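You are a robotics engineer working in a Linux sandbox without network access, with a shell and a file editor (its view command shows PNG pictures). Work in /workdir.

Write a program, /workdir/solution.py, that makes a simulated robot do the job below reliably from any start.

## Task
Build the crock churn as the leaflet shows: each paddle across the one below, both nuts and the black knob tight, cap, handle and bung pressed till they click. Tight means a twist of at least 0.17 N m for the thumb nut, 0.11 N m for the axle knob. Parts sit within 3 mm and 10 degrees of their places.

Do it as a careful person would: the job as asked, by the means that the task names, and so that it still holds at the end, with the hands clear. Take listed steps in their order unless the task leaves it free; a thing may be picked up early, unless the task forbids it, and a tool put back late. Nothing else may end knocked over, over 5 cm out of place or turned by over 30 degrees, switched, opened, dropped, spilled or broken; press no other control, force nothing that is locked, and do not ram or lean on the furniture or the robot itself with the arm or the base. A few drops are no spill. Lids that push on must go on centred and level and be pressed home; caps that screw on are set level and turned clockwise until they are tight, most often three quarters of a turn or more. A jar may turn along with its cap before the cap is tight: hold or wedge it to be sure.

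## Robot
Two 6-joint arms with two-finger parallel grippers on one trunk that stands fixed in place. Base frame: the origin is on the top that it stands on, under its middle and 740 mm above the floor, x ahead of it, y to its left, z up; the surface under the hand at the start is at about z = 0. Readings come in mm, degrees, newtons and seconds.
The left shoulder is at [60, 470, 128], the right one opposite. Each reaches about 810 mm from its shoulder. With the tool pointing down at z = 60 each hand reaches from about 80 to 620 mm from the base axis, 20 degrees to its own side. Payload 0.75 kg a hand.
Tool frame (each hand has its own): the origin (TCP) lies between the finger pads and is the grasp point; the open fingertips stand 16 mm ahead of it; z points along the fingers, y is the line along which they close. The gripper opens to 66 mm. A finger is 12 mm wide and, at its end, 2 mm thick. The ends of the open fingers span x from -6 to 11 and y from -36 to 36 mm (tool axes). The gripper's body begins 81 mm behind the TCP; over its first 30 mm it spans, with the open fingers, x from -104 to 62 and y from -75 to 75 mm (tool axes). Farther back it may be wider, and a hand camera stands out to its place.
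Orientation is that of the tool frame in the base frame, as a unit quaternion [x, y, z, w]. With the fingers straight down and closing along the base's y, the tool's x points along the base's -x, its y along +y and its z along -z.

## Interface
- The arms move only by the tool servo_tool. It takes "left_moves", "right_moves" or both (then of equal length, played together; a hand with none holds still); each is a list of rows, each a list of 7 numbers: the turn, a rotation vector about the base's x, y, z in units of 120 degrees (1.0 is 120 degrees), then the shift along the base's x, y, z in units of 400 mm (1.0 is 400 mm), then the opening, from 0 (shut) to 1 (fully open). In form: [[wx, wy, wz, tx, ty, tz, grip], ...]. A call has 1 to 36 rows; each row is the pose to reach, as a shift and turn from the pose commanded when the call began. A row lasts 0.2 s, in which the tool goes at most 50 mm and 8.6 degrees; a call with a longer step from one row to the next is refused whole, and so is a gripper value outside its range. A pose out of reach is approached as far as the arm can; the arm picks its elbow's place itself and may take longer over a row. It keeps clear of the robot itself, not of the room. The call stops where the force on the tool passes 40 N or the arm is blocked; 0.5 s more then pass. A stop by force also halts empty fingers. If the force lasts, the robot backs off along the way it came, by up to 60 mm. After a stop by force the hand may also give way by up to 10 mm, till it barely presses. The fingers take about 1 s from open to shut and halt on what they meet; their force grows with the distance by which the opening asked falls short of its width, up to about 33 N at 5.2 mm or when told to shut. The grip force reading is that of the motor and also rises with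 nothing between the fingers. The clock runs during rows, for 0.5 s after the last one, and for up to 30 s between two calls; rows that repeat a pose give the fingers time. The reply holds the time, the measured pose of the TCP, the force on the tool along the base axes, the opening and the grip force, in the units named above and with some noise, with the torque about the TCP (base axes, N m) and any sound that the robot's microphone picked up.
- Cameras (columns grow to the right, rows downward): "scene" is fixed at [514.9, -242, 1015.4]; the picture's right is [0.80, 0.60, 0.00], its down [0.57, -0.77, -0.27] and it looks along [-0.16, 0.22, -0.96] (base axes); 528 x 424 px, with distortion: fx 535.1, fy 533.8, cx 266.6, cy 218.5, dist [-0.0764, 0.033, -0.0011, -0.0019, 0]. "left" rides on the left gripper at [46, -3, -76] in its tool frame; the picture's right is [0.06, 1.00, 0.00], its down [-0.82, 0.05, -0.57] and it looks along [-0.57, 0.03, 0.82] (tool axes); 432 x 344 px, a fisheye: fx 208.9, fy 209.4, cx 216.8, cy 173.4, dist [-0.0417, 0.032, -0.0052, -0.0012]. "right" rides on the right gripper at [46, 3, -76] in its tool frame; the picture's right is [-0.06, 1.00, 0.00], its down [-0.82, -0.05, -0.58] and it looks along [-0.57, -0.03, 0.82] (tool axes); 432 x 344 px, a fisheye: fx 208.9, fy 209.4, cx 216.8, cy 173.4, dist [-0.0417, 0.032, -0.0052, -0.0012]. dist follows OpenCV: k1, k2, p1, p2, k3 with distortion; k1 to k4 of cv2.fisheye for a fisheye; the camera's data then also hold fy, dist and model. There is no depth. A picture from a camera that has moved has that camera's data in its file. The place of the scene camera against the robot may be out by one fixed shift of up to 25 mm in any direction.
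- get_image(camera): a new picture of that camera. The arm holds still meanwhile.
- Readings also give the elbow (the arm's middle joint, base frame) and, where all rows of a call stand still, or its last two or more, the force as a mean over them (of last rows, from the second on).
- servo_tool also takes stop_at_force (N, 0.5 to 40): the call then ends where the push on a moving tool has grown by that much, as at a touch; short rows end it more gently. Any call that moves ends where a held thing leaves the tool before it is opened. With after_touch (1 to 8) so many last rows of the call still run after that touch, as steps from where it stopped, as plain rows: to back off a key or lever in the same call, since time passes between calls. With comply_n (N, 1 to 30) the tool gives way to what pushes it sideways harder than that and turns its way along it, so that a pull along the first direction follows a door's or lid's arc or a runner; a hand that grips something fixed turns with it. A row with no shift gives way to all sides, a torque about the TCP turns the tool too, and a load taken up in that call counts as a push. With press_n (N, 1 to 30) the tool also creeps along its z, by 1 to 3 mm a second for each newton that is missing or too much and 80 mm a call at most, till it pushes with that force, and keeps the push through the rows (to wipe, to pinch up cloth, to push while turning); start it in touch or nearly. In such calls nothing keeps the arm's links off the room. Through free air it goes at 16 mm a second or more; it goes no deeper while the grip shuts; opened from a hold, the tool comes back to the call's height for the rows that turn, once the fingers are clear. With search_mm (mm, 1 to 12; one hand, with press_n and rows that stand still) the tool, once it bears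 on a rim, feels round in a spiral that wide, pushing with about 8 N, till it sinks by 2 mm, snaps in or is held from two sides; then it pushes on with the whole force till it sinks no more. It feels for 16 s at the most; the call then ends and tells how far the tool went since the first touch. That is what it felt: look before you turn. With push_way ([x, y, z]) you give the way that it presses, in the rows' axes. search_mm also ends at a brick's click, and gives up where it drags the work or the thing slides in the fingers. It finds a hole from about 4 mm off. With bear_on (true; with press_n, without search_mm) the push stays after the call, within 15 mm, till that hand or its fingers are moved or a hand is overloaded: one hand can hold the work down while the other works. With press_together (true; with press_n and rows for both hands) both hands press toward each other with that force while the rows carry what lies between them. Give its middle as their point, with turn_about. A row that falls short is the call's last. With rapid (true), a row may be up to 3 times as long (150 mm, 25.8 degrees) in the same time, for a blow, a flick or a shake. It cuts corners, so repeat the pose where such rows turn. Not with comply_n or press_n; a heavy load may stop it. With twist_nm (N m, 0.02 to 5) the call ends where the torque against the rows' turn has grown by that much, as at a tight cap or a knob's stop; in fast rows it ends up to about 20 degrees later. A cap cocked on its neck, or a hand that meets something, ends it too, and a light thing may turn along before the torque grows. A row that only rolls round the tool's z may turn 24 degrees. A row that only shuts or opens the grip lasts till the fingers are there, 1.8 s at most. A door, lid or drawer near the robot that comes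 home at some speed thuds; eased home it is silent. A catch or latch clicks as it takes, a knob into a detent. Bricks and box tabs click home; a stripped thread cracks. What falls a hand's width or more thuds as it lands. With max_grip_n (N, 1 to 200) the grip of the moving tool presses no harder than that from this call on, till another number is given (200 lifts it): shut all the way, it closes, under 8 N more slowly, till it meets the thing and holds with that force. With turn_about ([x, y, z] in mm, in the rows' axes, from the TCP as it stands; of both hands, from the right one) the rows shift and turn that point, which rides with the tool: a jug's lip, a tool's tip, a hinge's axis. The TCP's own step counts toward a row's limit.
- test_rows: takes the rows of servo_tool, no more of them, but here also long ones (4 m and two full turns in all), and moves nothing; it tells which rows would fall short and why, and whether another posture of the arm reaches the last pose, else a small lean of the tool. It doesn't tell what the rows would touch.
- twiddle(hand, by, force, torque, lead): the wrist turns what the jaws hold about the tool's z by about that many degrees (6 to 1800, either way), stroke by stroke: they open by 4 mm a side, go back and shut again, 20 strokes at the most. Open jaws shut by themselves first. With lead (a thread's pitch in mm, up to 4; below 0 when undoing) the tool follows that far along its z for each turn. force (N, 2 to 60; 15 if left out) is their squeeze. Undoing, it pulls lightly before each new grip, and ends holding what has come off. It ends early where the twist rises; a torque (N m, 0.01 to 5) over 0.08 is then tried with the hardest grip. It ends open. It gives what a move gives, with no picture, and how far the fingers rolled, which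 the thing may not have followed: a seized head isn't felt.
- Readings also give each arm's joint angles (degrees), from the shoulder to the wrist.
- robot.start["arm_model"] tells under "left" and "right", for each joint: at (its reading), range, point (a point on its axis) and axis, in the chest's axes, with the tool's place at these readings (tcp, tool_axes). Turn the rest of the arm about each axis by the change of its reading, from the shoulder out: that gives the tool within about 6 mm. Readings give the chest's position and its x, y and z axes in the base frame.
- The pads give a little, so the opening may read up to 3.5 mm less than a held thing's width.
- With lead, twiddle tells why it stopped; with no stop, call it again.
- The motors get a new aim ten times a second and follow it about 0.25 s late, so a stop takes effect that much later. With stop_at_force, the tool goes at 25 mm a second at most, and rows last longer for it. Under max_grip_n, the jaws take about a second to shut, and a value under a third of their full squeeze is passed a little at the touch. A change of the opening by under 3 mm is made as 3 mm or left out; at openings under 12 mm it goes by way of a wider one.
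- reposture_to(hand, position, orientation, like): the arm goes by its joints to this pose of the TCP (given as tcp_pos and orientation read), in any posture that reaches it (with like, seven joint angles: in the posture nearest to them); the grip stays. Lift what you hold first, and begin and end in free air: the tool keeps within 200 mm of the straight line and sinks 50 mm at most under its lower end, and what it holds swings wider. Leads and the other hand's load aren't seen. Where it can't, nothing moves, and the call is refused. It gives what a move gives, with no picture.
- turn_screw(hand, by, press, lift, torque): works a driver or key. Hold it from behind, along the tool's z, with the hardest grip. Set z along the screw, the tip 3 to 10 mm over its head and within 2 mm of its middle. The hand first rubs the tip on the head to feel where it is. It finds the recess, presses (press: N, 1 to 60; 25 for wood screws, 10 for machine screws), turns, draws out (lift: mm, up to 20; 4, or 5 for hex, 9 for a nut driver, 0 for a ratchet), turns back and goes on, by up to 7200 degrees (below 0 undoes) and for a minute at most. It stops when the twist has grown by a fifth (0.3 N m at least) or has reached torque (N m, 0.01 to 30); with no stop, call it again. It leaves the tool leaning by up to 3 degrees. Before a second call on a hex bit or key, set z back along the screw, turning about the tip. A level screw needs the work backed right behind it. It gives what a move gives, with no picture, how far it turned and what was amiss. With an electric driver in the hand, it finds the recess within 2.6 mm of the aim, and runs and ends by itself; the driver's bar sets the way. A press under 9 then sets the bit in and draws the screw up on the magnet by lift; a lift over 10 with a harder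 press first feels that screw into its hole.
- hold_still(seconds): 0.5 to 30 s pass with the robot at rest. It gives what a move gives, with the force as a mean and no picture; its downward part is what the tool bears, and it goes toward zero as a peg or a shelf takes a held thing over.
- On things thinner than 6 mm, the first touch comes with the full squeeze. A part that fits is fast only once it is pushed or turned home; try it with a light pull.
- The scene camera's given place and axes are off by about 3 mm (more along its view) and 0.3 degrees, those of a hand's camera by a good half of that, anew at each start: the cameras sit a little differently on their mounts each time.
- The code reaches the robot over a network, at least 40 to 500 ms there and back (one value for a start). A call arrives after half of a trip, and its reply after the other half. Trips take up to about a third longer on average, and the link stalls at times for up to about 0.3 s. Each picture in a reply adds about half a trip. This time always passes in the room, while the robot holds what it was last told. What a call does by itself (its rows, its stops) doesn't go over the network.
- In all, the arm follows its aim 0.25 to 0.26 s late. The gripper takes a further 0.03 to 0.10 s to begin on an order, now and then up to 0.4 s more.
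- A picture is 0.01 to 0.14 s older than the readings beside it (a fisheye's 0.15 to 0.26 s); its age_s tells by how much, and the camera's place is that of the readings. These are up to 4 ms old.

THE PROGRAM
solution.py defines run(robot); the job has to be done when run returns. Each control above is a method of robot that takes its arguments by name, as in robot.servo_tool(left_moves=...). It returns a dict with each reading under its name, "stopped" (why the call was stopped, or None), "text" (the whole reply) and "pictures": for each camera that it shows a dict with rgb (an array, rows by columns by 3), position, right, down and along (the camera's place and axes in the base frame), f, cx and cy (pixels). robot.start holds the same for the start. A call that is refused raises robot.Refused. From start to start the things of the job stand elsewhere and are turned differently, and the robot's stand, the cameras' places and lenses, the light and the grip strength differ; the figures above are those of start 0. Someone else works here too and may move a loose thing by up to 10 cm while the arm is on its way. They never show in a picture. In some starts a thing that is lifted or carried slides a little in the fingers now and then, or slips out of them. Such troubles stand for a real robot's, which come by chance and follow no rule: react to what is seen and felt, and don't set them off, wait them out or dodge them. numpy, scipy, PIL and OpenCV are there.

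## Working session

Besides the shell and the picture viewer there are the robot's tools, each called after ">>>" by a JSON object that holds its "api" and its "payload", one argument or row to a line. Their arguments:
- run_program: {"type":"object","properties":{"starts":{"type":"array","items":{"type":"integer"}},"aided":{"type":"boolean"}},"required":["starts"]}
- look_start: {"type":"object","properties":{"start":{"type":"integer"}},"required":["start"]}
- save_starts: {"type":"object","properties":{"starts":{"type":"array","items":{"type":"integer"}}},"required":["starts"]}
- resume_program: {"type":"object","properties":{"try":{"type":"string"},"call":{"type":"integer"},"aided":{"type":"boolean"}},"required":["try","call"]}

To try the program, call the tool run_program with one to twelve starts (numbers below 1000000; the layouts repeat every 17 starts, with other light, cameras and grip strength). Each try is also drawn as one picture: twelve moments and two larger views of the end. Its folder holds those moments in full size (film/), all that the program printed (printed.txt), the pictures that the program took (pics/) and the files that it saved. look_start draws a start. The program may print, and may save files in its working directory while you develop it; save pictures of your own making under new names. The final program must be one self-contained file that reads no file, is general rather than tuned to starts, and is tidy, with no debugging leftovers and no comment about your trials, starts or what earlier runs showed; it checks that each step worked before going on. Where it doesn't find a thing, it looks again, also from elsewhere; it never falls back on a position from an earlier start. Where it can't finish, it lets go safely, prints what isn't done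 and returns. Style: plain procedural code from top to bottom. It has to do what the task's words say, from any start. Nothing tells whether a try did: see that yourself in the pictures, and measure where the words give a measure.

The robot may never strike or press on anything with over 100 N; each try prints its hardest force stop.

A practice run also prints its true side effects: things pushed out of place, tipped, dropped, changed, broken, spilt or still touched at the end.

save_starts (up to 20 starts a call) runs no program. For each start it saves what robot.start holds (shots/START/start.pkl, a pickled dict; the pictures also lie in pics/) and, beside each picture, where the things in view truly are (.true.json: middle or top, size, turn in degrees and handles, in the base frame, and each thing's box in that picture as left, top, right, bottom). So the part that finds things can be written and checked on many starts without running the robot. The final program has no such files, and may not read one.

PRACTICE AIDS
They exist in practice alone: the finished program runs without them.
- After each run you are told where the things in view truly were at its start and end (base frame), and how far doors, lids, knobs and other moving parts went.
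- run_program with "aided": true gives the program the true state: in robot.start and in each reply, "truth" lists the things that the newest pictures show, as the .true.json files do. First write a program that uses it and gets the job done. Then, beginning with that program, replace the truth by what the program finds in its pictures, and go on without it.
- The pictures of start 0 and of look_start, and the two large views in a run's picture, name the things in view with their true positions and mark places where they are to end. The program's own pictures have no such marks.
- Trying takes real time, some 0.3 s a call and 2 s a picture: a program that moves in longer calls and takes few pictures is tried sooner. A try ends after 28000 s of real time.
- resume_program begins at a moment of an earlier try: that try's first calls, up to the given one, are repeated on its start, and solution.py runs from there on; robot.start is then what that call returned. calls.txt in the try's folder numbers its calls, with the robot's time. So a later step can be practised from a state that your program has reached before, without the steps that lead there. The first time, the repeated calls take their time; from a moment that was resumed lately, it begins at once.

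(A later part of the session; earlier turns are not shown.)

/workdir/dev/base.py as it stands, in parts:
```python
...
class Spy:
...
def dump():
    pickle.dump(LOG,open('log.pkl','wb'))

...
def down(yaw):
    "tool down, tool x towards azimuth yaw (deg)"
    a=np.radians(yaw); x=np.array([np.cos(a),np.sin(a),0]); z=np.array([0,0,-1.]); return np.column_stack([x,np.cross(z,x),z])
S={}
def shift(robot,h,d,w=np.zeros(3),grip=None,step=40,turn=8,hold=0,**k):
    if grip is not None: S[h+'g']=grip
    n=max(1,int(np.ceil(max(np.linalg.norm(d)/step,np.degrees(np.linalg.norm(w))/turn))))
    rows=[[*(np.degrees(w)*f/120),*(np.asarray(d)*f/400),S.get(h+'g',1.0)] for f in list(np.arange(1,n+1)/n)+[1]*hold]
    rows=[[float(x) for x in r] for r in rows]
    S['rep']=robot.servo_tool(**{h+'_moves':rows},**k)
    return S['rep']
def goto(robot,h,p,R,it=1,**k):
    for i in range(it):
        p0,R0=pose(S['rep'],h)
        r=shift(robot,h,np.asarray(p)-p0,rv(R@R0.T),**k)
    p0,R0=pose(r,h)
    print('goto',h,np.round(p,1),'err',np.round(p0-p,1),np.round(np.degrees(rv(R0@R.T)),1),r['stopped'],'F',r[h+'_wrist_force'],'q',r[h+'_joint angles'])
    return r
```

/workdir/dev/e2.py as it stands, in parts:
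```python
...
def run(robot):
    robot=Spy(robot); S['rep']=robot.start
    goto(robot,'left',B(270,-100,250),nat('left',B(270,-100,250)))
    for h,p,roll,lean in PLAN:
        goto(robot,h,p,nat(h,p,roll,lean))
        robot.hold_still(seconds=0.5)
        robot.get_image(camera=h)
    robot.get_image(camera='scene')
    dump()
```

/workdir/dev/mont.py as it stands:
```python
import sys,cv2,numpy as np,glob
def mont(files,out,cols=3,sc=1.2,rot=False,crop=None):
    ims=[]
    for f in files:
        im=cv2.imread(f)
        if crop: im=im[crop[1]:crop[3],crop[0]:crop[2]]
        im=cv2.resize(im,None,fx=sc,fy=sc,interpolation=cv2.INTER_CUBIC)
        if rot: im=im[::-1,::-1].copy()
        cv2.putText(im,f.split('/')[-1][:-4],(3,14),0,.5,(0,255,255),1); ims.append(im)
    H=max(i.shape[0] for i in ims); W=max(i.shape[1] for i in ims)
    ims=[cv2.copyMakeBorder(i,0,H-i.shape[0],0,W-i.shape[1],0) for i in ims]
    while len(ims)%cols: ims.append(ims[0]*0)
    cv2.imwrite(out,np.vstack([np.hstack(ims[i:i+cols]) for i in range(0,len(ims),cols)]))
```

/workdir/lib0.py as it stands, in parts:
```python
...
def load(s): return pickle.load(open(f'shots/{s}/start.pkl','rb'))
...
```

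View /workdir/pics/a.png

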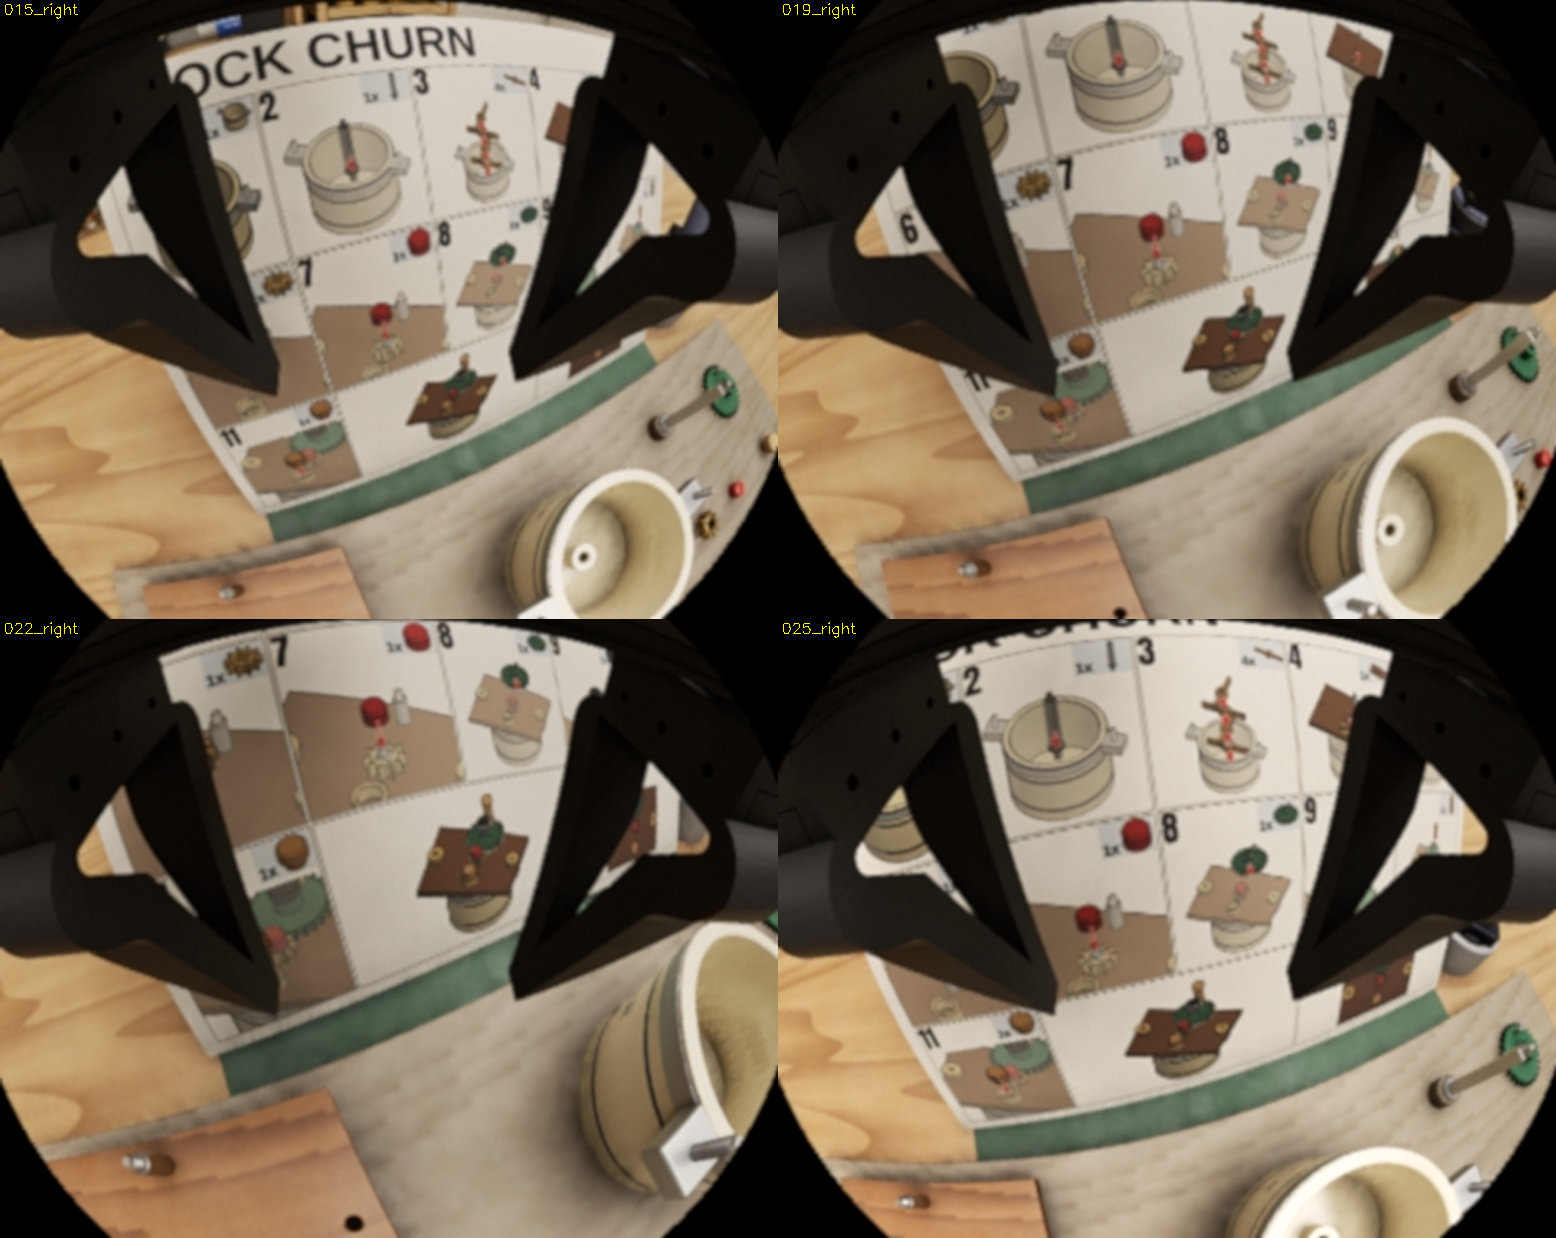

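```bash
cd /workdir; python3 -c "
exec(open('dev/mont.py').read())
P='runs/004_start1/pics/'
mont([P+n+'_right.png' for n in ['036','040','043','047','054','057','061','068','071','075','082','086']],'pics/a.png',3,1.5,crop=(40,0,392,220))
mont([P+n+'_left.png' for n in ['096','103','107','110','113','117','120','123','127','130','133','137','140','143','147','153']],'pics/b.png',4,1.8,crop=(106,0,326,200))
"
```

```text
(no output)
```

View /workdir/pics/a.png

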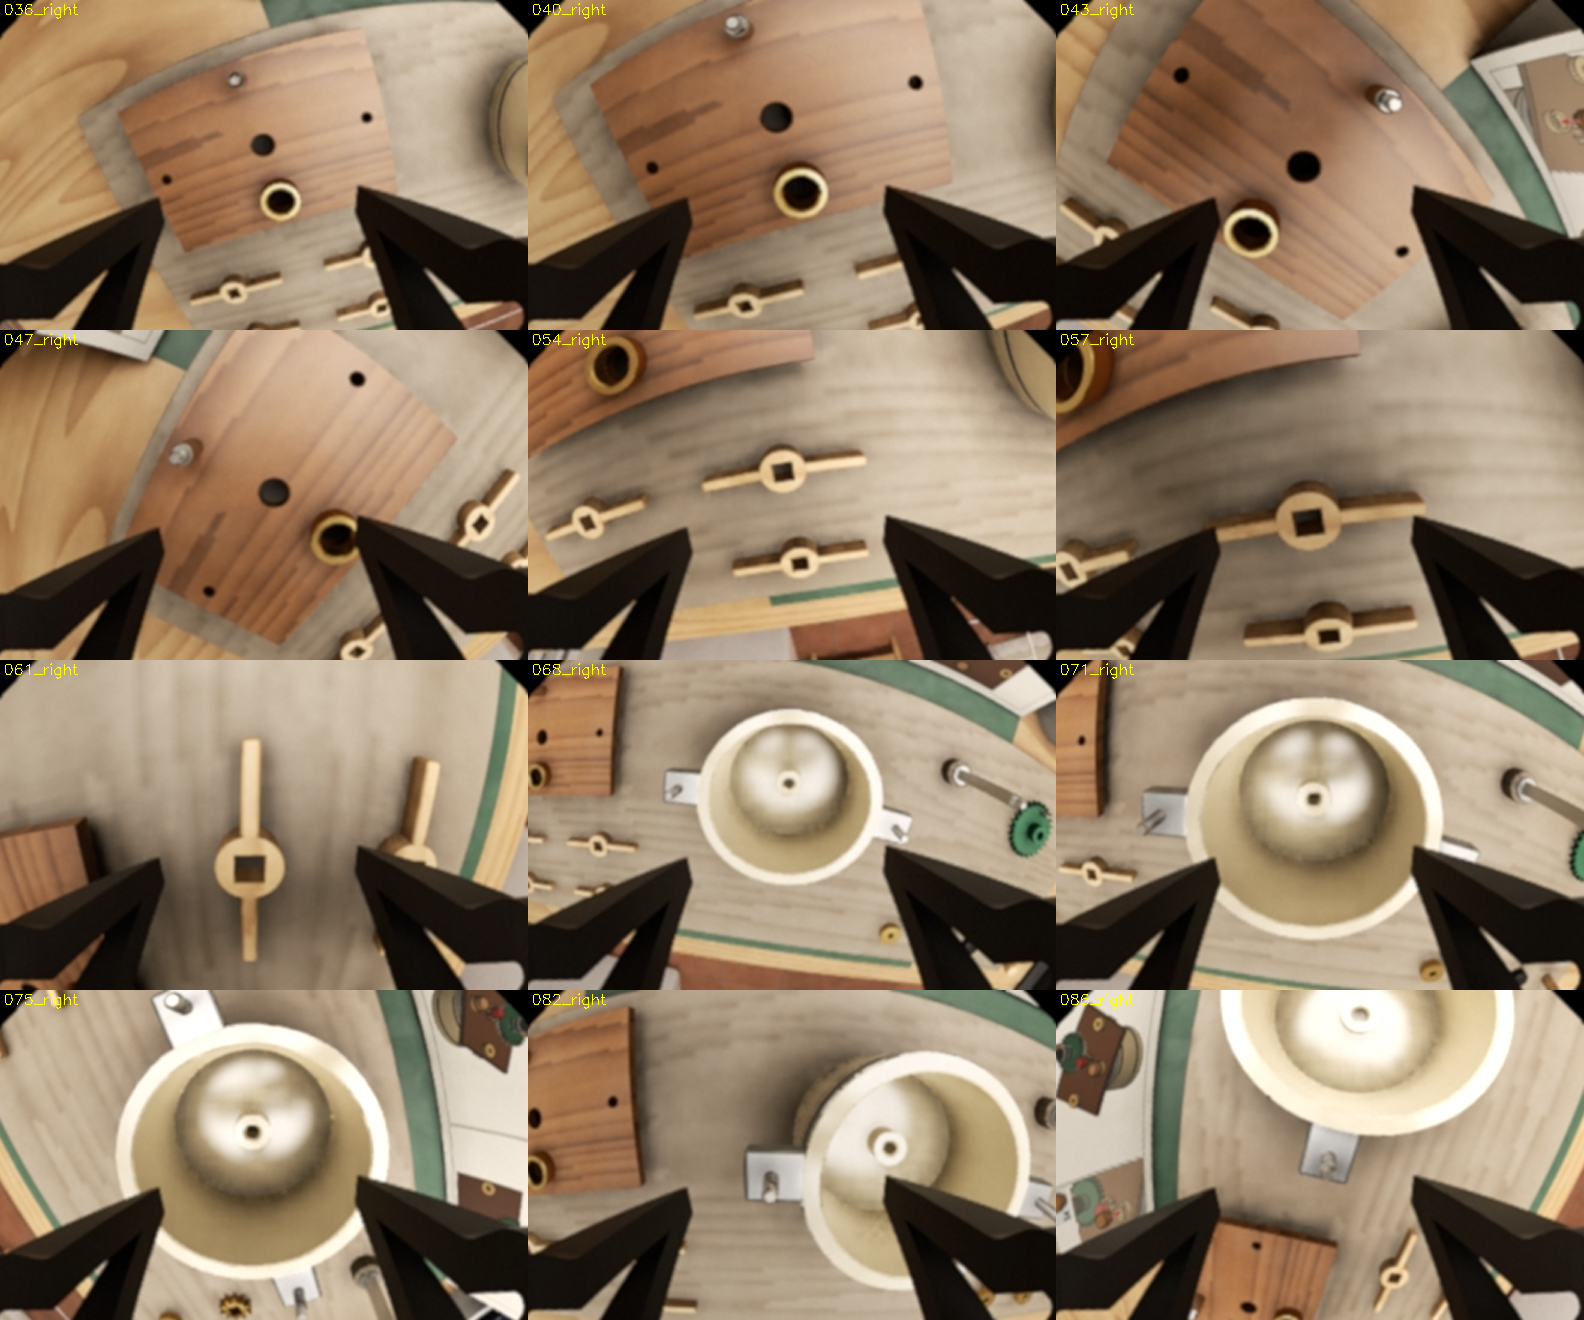

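View /workdir/pics/b.png

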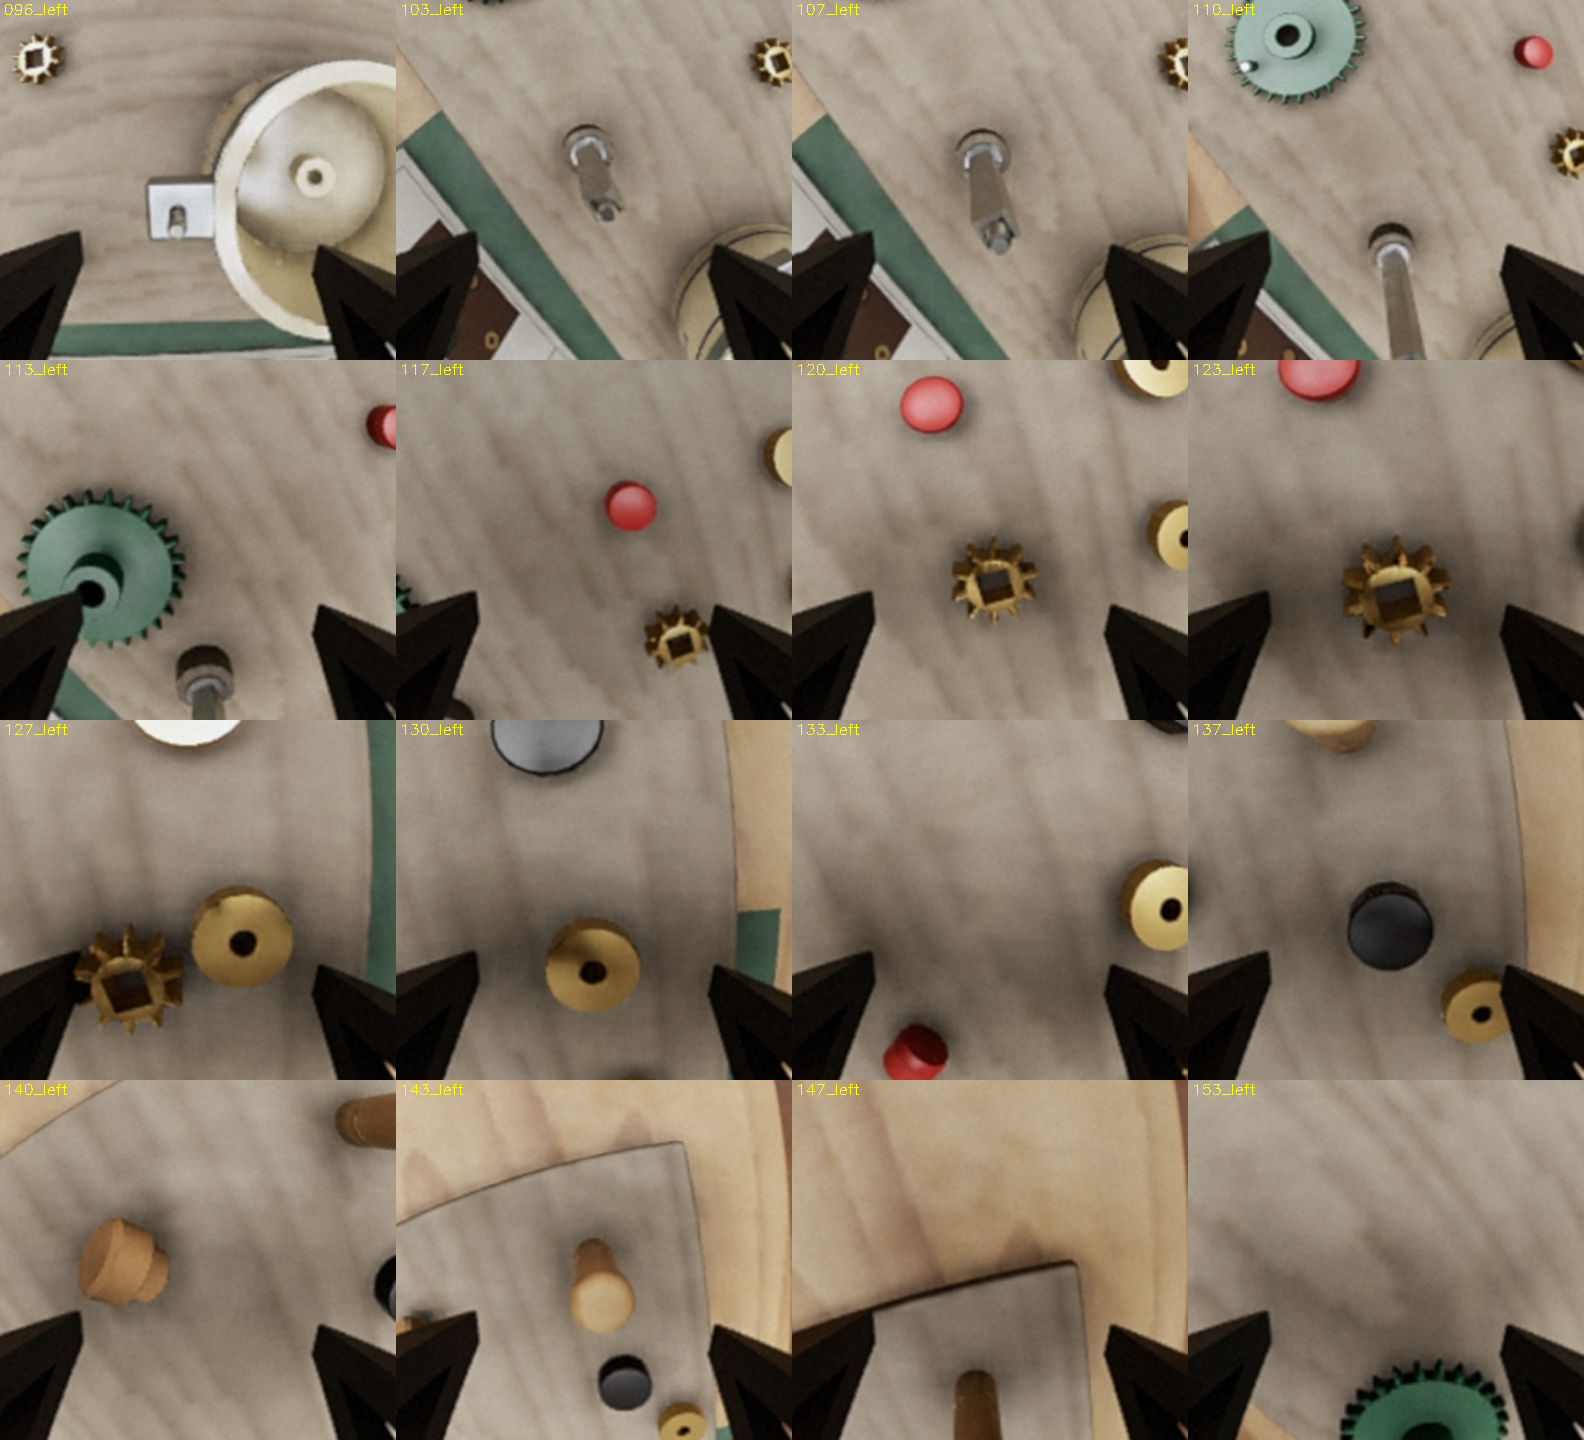

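```bash
cd /workdir; cat > dev/vis0.py <<'E'
import numpy as np, cv2, pickle
from scipy.spatial.transform import Rotation as Rot
from scipy.optimize import least_squares
def rv(R): return Rot.from_matrix(R).as_rotvec()
def ex(w): return Rot.from_rotvec(w).as_matrix()
def campose(pic): return np.array(pic['position'],float), Rot.from_matrix(np.column_stack([pic['right'],pic['down'],pic['along']])).as_matrix()
def proj(pic,X):
    "camera-frame points to pixels"
    k=pic['dist']; x,y,z=X[...,0],X[...,1],X[...,2]
    if pic['model']=='fisheye':
        r=np.hypot(x,y)+1e-9; t=np.arctan2(r,z); t2=t*t
        s=t*(1+t2*(k[0]+t2*(k[1]+t2*(k[2]+t2*k[3]))))/r
        a,b=x*s,y*s
    else:
        x=x/z;y=y/z;r=x*x+y*y; s=1+r*(k[0]+r*(k[1]+r*k[4]))
        a=x*s+2*k[2]*x*y+k[3]*(r+2*x*x); b=y*s+k[2]*(r+2*y*y)+2*k[3]*x*y
    return np.stack([pic['f']*a+pic['cx'],pic['fy']*b+pic['cy']],-1)
def ray(pic,uv):
    uv=np.atleast_2d(np.asarray(uv,float)); k=pic['dist']
    a=(uv[:,0]-pic['cx'])/pic['f']; b=(uv[:,1]-pic['cy'])/pic['fy']
    if pic['model']=='fisheye':
        d=np.hypot(a,b)+1e-12; t=d.copy()
        for _ in range(12):
            t2=t*t; t=d/(1+t2*(k[0]+t2*(k[1]+t2*(k[2]+t2*k[3]))))
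        return np.stack([a/d*np.sin(t),b/d*np.sin(t),np.cos(t)],-1)
    x,y=a.copy(),b.copy()
    for _ in range(10):
        r=x*x+y*y; s=1+r*(k[0]+r*(k[1]+r*k[4]))
        x,y=(a-2*k[2]*x*y-k[3]*(r+2*x*x))/s,(b-k[2]*(r+2*y*y)-2*k[3]*x*y)/s
    v=np.stack([x,y,np.ones_like(x)],-1); return v/np.linalg.norm(v,axis=1)[:,None]
def views(run):
    L=pickle.load(open(f'runs/{run}/log.pkl','rb')); out=[]; last=None
    for n,k,o in L:
        if 'left_tcp_pos' in o: last=o
        if n=='get_image': out.append((k['camera'],o['pictures'][k['camera']],last,o.get('truth')))
    return out
def ortho(pic,C,R,o,ex_,ey_,half,res):
    g=np.arange(-half,half,res)+res/2
    P=o+g[None,:,None]*ex_-g[:,None,None]*ey_
    uv=proj(pic,(P-C)@R).astype(np.float32)
    return cv2.remap(pic['rgb'],uv[...,0],uv[...,1],cv2.INTER_CUBIC)
def zoom(pic,box,sc,grid=10):
    x0,y0,x1,y1=box
    im=cv2.resize(pic['rgb'][y0:y1,x0:x1],None,fx=sc,fy=sc,interpolation=cv2.INTER_CUBIC)[...,::-1].copy()
    if grid:
        for x in range((x0+grid-1)//grid*grid,x1,grid):
            X=int((x-x0+.5)*sc); cv2.line(im,(X,0),(X,8),(0,255,255),1)
            if x%(2*grid)==0: cv2.putText(im,str(x),(X-12,20),0,.4,(0,255,255),1)
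        for y in range((y0+grid-1)//grid*grid,y1,grid):
            Y=int((y-y0+.5)*sc); cv2.line(im,(0,Y),(8,Y),(0,255,255),1)
            if y%(2*grid)==0: cv2.putText(im,str(y),(10,Y+4),0,.4,(0,255,255),1)
    return im
def draw(im,uv,box,sc,col=(0,255,0),r=1):
    for u,v in np.atleast_2d(uv):
        if np.isfinite(u) and abs(u)<2000 and abs(v)<2000: cv2.circle(im,(int(round((u-box[0]+.5)*sc-.5)),int(round((v-box[1]+.5)*sc-.5))),r,col,-1)
def tile(ims,cols):
    H=max(i.shape[0] for i in ims); W=max(i.shape[1] for i in ims)
    ims=[cv2.copyMakeBorder(i,0,H-i.shape[0],0,W-i.shape[1],0) for i in ims]
    while len(ims)%cols: ims.append(ims[0]*0)
    return np.vstack([np.hstack(ims[i:i+cols]) for i in range(0,len(ims),cols)])
E
cat > /tmp/t.py <<'E'
exec(open('dev/vis0.py').read())
V=views('004_start1')
c=np.array([322,-60,0.]); Rb=ex([0,0,np.radians(135)])
ims=[]
for i,o,z in [(9,(-240,30),32),(10,(-240,30),32),(11,(-240,30),32),(12,(-240,30),32),(13,(-240,30),32),(24,(-240,30),32),(18,(0,0),85),(19,(0,0),85),(20,(0,0),85),(21,(0,0),85),(22,(0,0),85),(26,(0,0),85)]:
    h,pic,rep,tr=V[i]; C,R=campose(pic)
    im=ortho(pic,C,R,c+Rb@[*o,z],Rb[:,0],Rb[:,1],100,.52)[...,::-1].copy()
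    cv2.drawMarker(im,(192,192),(0,255,0)); cv2.putText(im,str(i),(3,14),0,.5,(0,255,255),1); ims.append(im)
cv2.imwrite('pics/a.png',tile(ims,4))
E
python3 /tmp/t.py
```

```text
(no output)
```

View /workdir/pics/a.png

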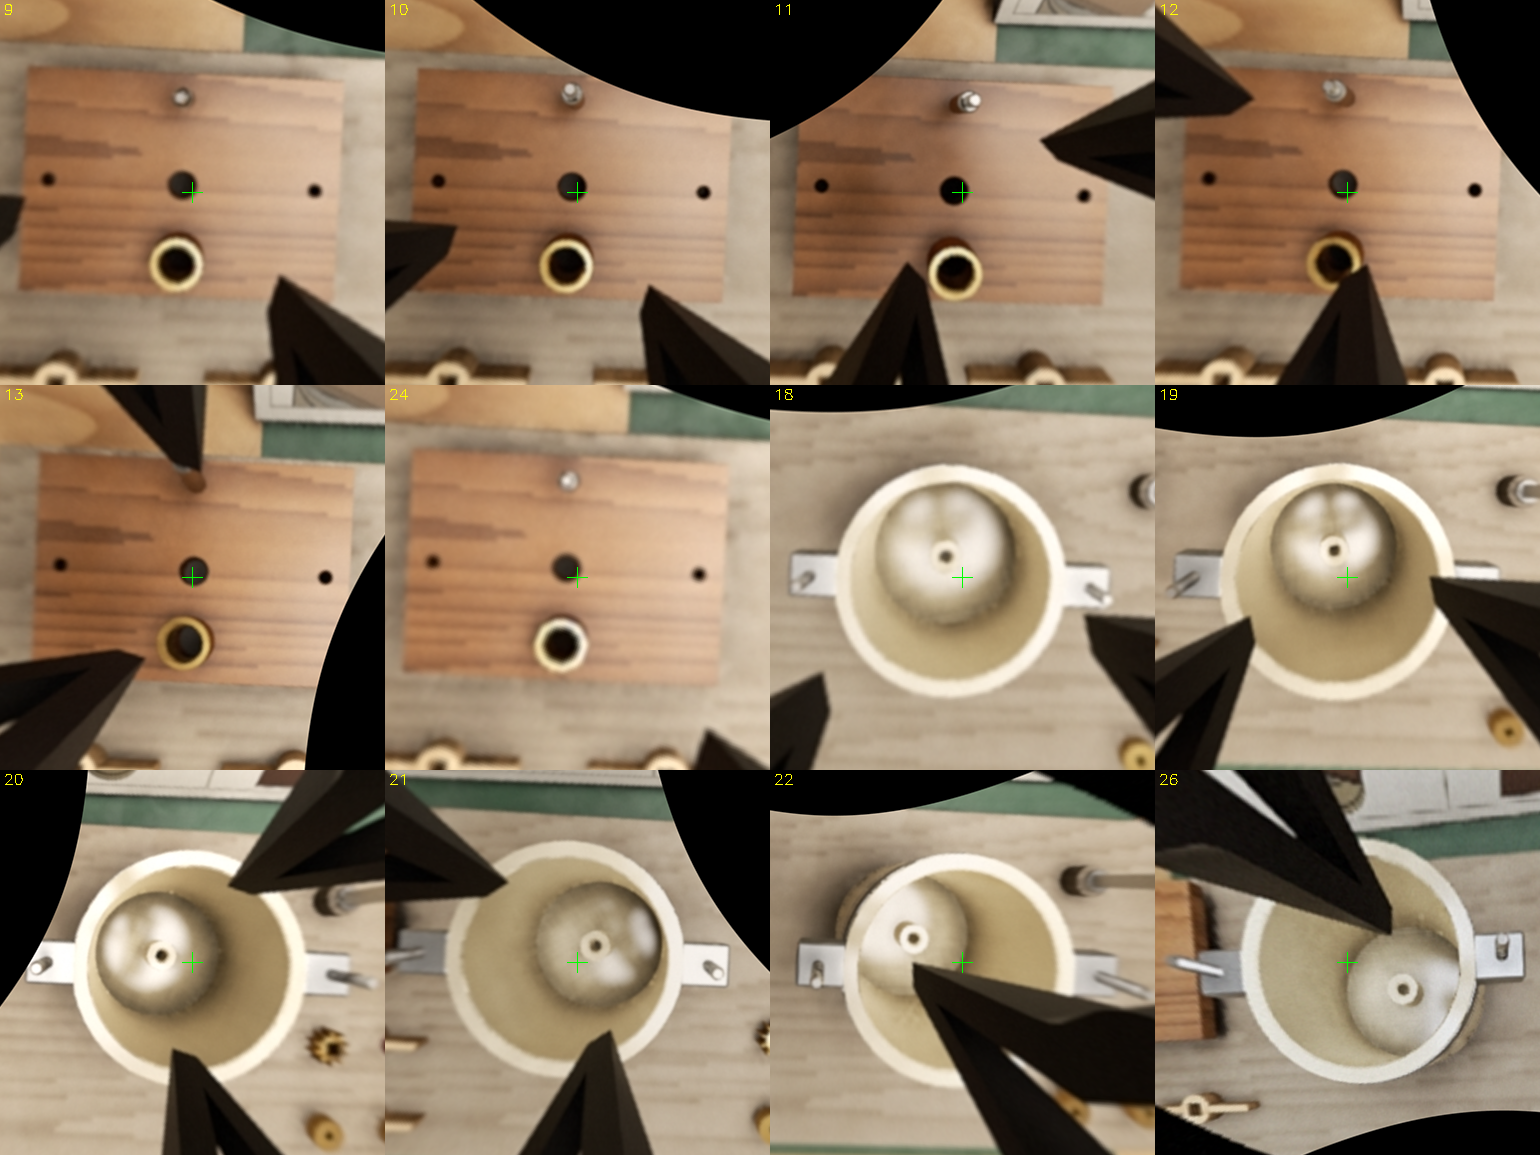

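```bash
cd /workdir; cat >> dev/vis0.py <<'E'
from scipy.ndimage import map_coordinates
def circle(x,y,z,r,n=24,a0=0,a1=360):
    a=np.radians(np.linspace(a0,a1,n,endpoint=(a1-a0<360)))
    return np.stack([x+r*np.cos(a),y+r*np.sin(a),z+0*a,-np.sin(a),np.cos(a),0*a],1)
def seg(a,b,n=8):
    a=np.array(a,float); b=np.array(b,float); t=(np.arange(n)+.5)/n
    return np.hstack([a+t[:,None]*(b-a),np.tile((b-a)/np.linalg.norm(b-a),(n,1))])
def edges(pic,uv,nrm,rad,dark=None):
    img=pic['rgb'].astype(np.float32)
    s=np.arange(-rad-1,rad+1.01,.5); tan=np.stack([-nrm[:,1],nrm[:,0]],1)
    prof=0
    for t in (-1,0,1):
        q=(uv[:,None]+s[None,:,None]*nrm[:,None]+t*tan[:,None]).astype(np.float32)
        prof=prof+cv2.remap(img,q[...,0],q[...,1],cv2.INTER_CUBIC)/3
    g=np.linalg.norm(prof[:,2:]-prof[:,:-2],axis=2); s=s[1:-1]
    pk=(g[:,1:-1]>=g[:,:-2])&(g[:,1:-1]>g[:,2:])
    sc=np.where(pk,g[:,1:-1]*np.exp(-.5*(s[1:-1]/rad)**2),0); i=sc.argmax(1)+1; k=np.arange(len(uv))
    a,b,c=g[k,i-1],g[k,i],g[k,i+1]
    d=s[i]+.25*(a-c)/(a-2*b+c-1e-9)
    ok=(sc.max(1)>8)&(uv[:,0]>rad)&(uv[:,1]>rad)&(uv[:,0]<img.shape[1]-rad)&(uv[:,1]<img.shape[0]-rad)
    if dark is not None:
        u=np.clip(uv.round().astype(int),0,[img.shape[1]-1,img.shape[0]-1]); ok&=~dark[u[:,1],u[:,0]]
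    return d,ok
def fingermask(pic):
    g=cv2.blur(pic['rgb'].max(2),(3,3))<60
    n,lab,st,_=cv2.connectedComponentsWithStats(g.astype(np.uint8))
    m=np.isin(lab,[i for i in range(1,n) if st[i,4]>2500])
    return cv2.dilate(m.astype(np.uint8),np.ones((9,9)))>0
def bundle(model,par,free,pics,poses,rads=(6,4,2.5,2,1.5),prior=0):
    "poses: (t,R) of the object in each camera"
    masks=[fingermask(p) for p in pics]
    x=np.concatenate([[par[k] for k in free],np.zeros(6*len(pics))]); nf=len(free)
    def un(x):
        p=dict(par); p.update(zip(free,x[:nf]))
        return p,[(t+x[nf+6*i:nf+6*i+3],ex(x[nf+6*i+3:nf+6*i+6]/100)@R) for i,(t,R) in enumerate(poses)]
    for rad in rads:
        p,ps=un(x); obs=[]
        for pic,(t,R),m in zip(pics,ps,masks):
            M=model(p,-t@R)
            uv=proj(pic,M[:,:3]@R.T+t); tn=proj(pic,(M[:,:3]+.1*M[:,3:6])@R.T+t)-uv; tn/=np.linalg.norm(tn,axis=1)[:,None]+1e-12
            n=np.stack([tn[:,1],-tn[:,0]],1); d,ok=edges(pic,uv,n,rad,m)
            if M.shape[1]>6: ok&=M[:,6]>0
            obs.append((uv+d[:,None]*n,n,ok))
        def res(x):
            p,ps=un(x); out=[]
            for pic,(t,R),(e,n,ok) in zip(pics,ps,obs):
                M=model(p,-t@R); out.append((((proj(pic,M[:,:3]@R.T+t)-e)*n).sum(1))[ok])
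            out.append(x[nf:]*prior); out.append((x[:nf]-[par[k] for k in free])*.02)
            return np.concatenate(out)
        r=least_squares(res,x,loss='cauchy',f_scale=rad/5,max_nfev=12); x=r.x
    print('median res',np.median(np.abs(r.fun)))
    return un(x)+(obs,)
def show(model,p,pics,ps,sc=2.5,cols=3,out='pics/a.png',half=None):
    ims=[]
    for pic,(t,R) in zip(pics,ps):
        M=model(p,-t@R)
        if M.shape[1]>6: M=M[M[:,6]>0]
        uv=proj(pic,M[:,:3]@R.T+t); c=(uv.min(0)+uv.max(0))/2; hw=half or 100
        x0=int(np.clip(c[0]-hw,0,pic['rgb'].shape[1]-2*hw)); y0=int(np.clip(c[1]-hw,0,pic['rgb'].shape[0]-2*hw)); box=(x0,y0,x0+2*hw,y0+2*hw)
        im=zoom(pic,box,sc,0); draw(im,uv,box,sc); ims.append(im)
    cv2.imwrite(out,tile(ims,cols))
E
cat > dev/ba1.py <<'E'
exec(open('dev/vis0.py').read())
np.set_printoptions(suppress=True,precision=2,linewidth=160)
V=views('004_start1')
c=np.array([322,-60,0.]); Rb=ex([0,0,np.radians(135)])
def plate(p,eye):
    w,y0,y1=83,p['y0'],p['y1']
    return np.vstack([circle(0,0,0,p['rc']),circle(p['hx'],0,0,p['rh'],12),circle(-p['hx'],0,0,p['rh'],12),
      circle(0,p['by'],p['bz'],p['bo']),circle(0,p['by'],p['bz'],p['bi']),
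      seg((-w,y0,0),(w,y0,0),20),seg((w,y0,0),(w,y1,0),14),seg((w,y1,0),(-w,y1,0),20),seg((-w,y1,0),(-w,y0,0),14)])
par=dict(y0=-59,y1=59,rc=7.5,hx=69,rh=3.7,by=-36,bz=16,bo=13,bi=9)
idx=[9,10,11,12,13,24]; pics=[V[i][1] for i in idx]
off={9:(-5,4),10:(-3,3),11:(-4,1),12:(-2,4),13:(0,3),24:(-6,4)}
poses=[]
for i in idx:
    C,R=campose(V[i][1]); poses.append(((c+Rb@[-240+off[i][0],30+off[i][1],32]-C)@R,R.T@Rb@ex([0,0,-.042])))
p,ps,obs=bundle(plate,par,list(par),pics,poses)
print({k:round(float(v),2) for k,v in p.items()})
def rep(idx,ps,o):
  for i,(t,R) in zip(idx,ps):
    h=V[i][0]; C,Rc=campose(V[i][1]); Rt=Rb@R.T; Ct=c+Rb@o-Rt@t
    tcp=np.array(V[i][2][h+'_tcp_pos']); tt=Ct+Rt@Rc.T@(tcp-C)
    print(i,h,'tcp true-read',tt-tcp,'rot',np.degrees(rv(Rt@Rc.T)),V[i][2][h+'_joint angles'])
rep(idx,ps,np.array([-240,30,32]))
show(plate,p,pics,ps,2.1,half=125)
def crock(p,eye):
    L=[circle(0,0,0,p['ro'],60),circle(0,0,0,p['ri'],60),circle(0,0,p['bz'],p['bo'],16),circle(0,0,p['bz'],p['bi'],10)]
    for s in (-1,1):
        L+=[seg((s*81,-p['lw'],p['lz']),(s*81,p['lw'],p['lz']),6),seg((s*61,-p['lw'],p['lz']),(s*80,-p['lw'],p['lz']),5),seg((s*61,p['lw'],p['lz']),(s*80,p['lw'],p['lz']),5)]
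    return np.vstack(L)
par=dict(ro=58,ri=50,bz=-62,bo=10,bi=4,lw=11,lz=0)
idx=[18,19,20,21,22,26]; pics=[V[i][1] for i in idx]
off={18:(-6,-2),19:(-4,-3),20:(-2,-2),21:(-6,1),22:(-2,-4),26:(6,0)}
poses=[]
for i in idx:
    C,R=campose(V[i][1]); poses.append(((c+Rb@[off[i][0],off[i][1],90]-C)@R,R.T@Rb@ex([0,0,-.042 if i<26 else .08])))
p,ps,obs=bundle(crock,par,list(par),pics,poses)
print({k:round(float(v),2) for k,v in p.items()})
rep(idx,ps,np.array([0,0,90]))
show(crock,p,pics,ps,2.1,half=125,out='pics/b.png')
pickle.dump((idx,ps),open('/tmp/crock_ps.pkl','wb'))
E
python3 dev/ba1.py
```

```text
median res 0.1547115138758775
{'y0': -58.98, 'y1': 58.64, 'rc': 7.54, 'hx': 70.06, 'rh': 3.32, 'by': -37.13, 'bz': 11.54, 'bo': 12.96, 'bi': 9.08}
9 right tcp true-read [-1.13  3.97  2.58] rot [0.95 0.35 2.79] [28.6, 22.7, 0.0, 73.2, -1.4, 85.4, 1.2]
10 right tcp true-read [-0.76  3.35  2.53] rot [1.05 0.29 2.61] [28.5, 27.6, 0.0, 74.6, -0.2, 77.2, 0.7]
11 right tcp true-read [-2.3   1.17  3.04] rot [1.08 0.5  2.51] [27.9, 25.4, 0.0, 81.2, 1.2, 75.2, -60.9]
12 right tcp true-read [0.97 3.25 2.19] rot [1.23 0.16 2.71] [28.3, 25.0, 0.0, 79.1, -1.9, 78.3, 40.5]
13 right tcp true-read [2.18 1.17 2.97] rot [ 1.33 -0.14  2.45] [28.8, 25.0, 0.0, 79.8, -1.4, 75.9, 91.0]
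24 right tcp true-read [-2.28  1.38  3.54] rot [ 1.81 -0.21  2.94] [27.5, 22.6, 0.0, 62.4, 2.1, 95.8, 0.4]
median res 0.18223116532039957
{'ro': 59.21, 'ri': 50.84, 'bz': -63.61, 'bo': 11.03, 'bi': 3.94, 'lw': 10.01, 'lz': -0.16}
18 right tcp true-read [-2.68  2.45  1.59] rot [0.49 1.11 2.87] [56.9, 25.2, 0.0, 59.1, 0.0, 94.5, -0.5]
19 right tcp true-read [-3.21  2.83  0.44] rot [0.25 0.79 2.59] [57.3, 26.0, 0.0, 69.3, -0.1, 83.7, -0.1]
20 right tcp true-read [-3.04 -0.05  0.75] rot [0.22 0.77 2.57] [57.3, 27.7, 0.0, 68.3, 0.5, 85.3, -59.5]
21 right tcp true-read [-0.39  3.16 -0.04] rot [1.24 0.86 2.62] [57.8, 28.5, 0.0, 66.0, -1.1, 87.7, 69.3]
22 right tcp true-read [-2.3   1.84  0.96] rot [0.55 0.5  2.47] [49.1, 26.4, 0.0, 71.1, 1.3, 84.2, 0.4]
26 left tcp true-read [ 2.48 -7.3  -4.53] rot [ 0.84 -3.72 -2.7 ] [65.6, 36.3, 0.0, 51.9, 1.3, 92.3, -70.8]
```

View /workdir/pics/b.png

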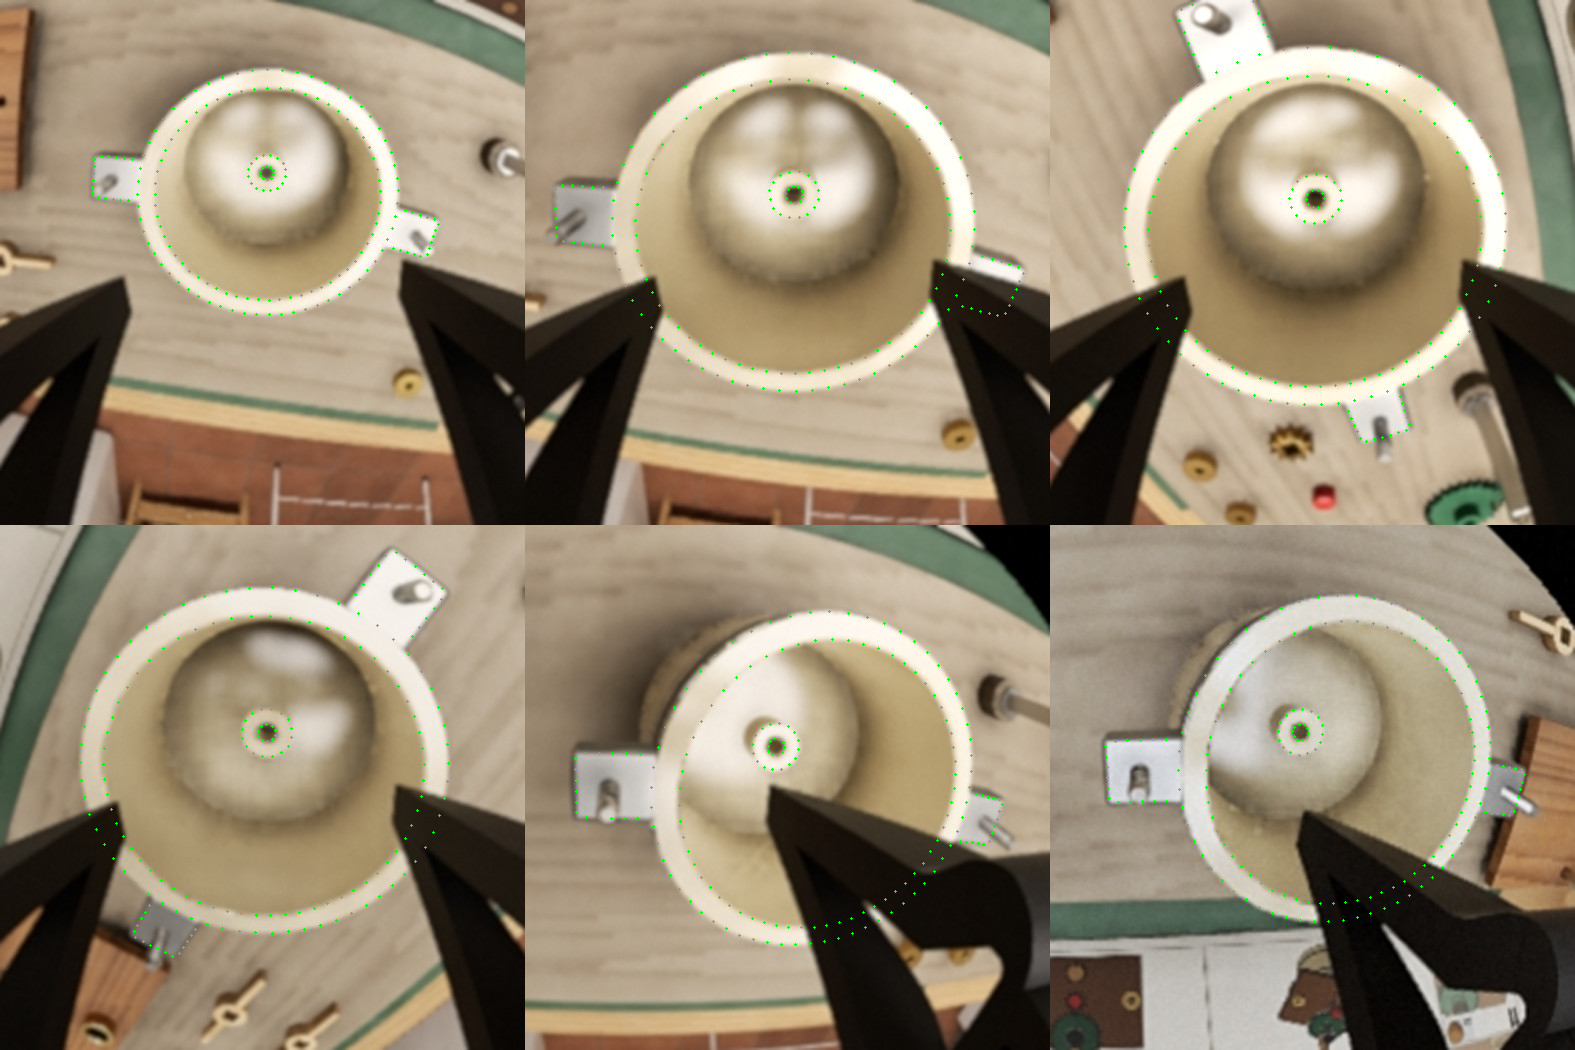

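```bash
cd /workdir; cat > dev/e3.py <<'E'
c=np.array([322,-60,0.]); Rb=ex([0,0,np.radians(135)])
B=lambda x,y,z: c+Rb@np.array([x,y,z])
def nat(h,p,roll=0,lean=0):
    s=1 if h=='left' else -1
    az=np.arctan2(p[1]-470*s,p[0]-60)
    return ex(np.radians(lean)*np.array([np.sin(az),-np.cos(az),0]))@down(np.degrees(az)+180+roll)
def run(robot):
    robot=Spy(robot); S['rep']=robot.start
    goto(robot,'left',B(270,-100,250),nat('left',B(270,-100,250)))
    h='right'; p=B(0,0,180); R=nat(h,p)
    goto(robot,h,p,R)
    for i in range(3): robot.hold_still(seconds=2)
    for ax in (R[:,0],R[:,1],R[:,2]):
        for st,n in ((2,10),(-2,20),(2,10)):
            for i in range(n): shift(robot,h,ax*st)
    for ax in (R[:,0],R[:,1],R[:,2]):
        for st,n in ((1,5),(-1,10),(1,5)):
            for i in range(n): shift(robot,h,np.zeros(3),ax*np.radians(st))
    for i in range(3): robot.hold_still(seconds=2)
    rng=np.random.default_rng(0)
    last=np.zeros(3)
    for i in range(40):
        d=rng.uniform(-20,20,3); shift(robot,h,d-last); last=d
    dump()
E
cat dev/base.py dev/kin.py dev/e3.py > solution.py
```

```text
(no output)
```

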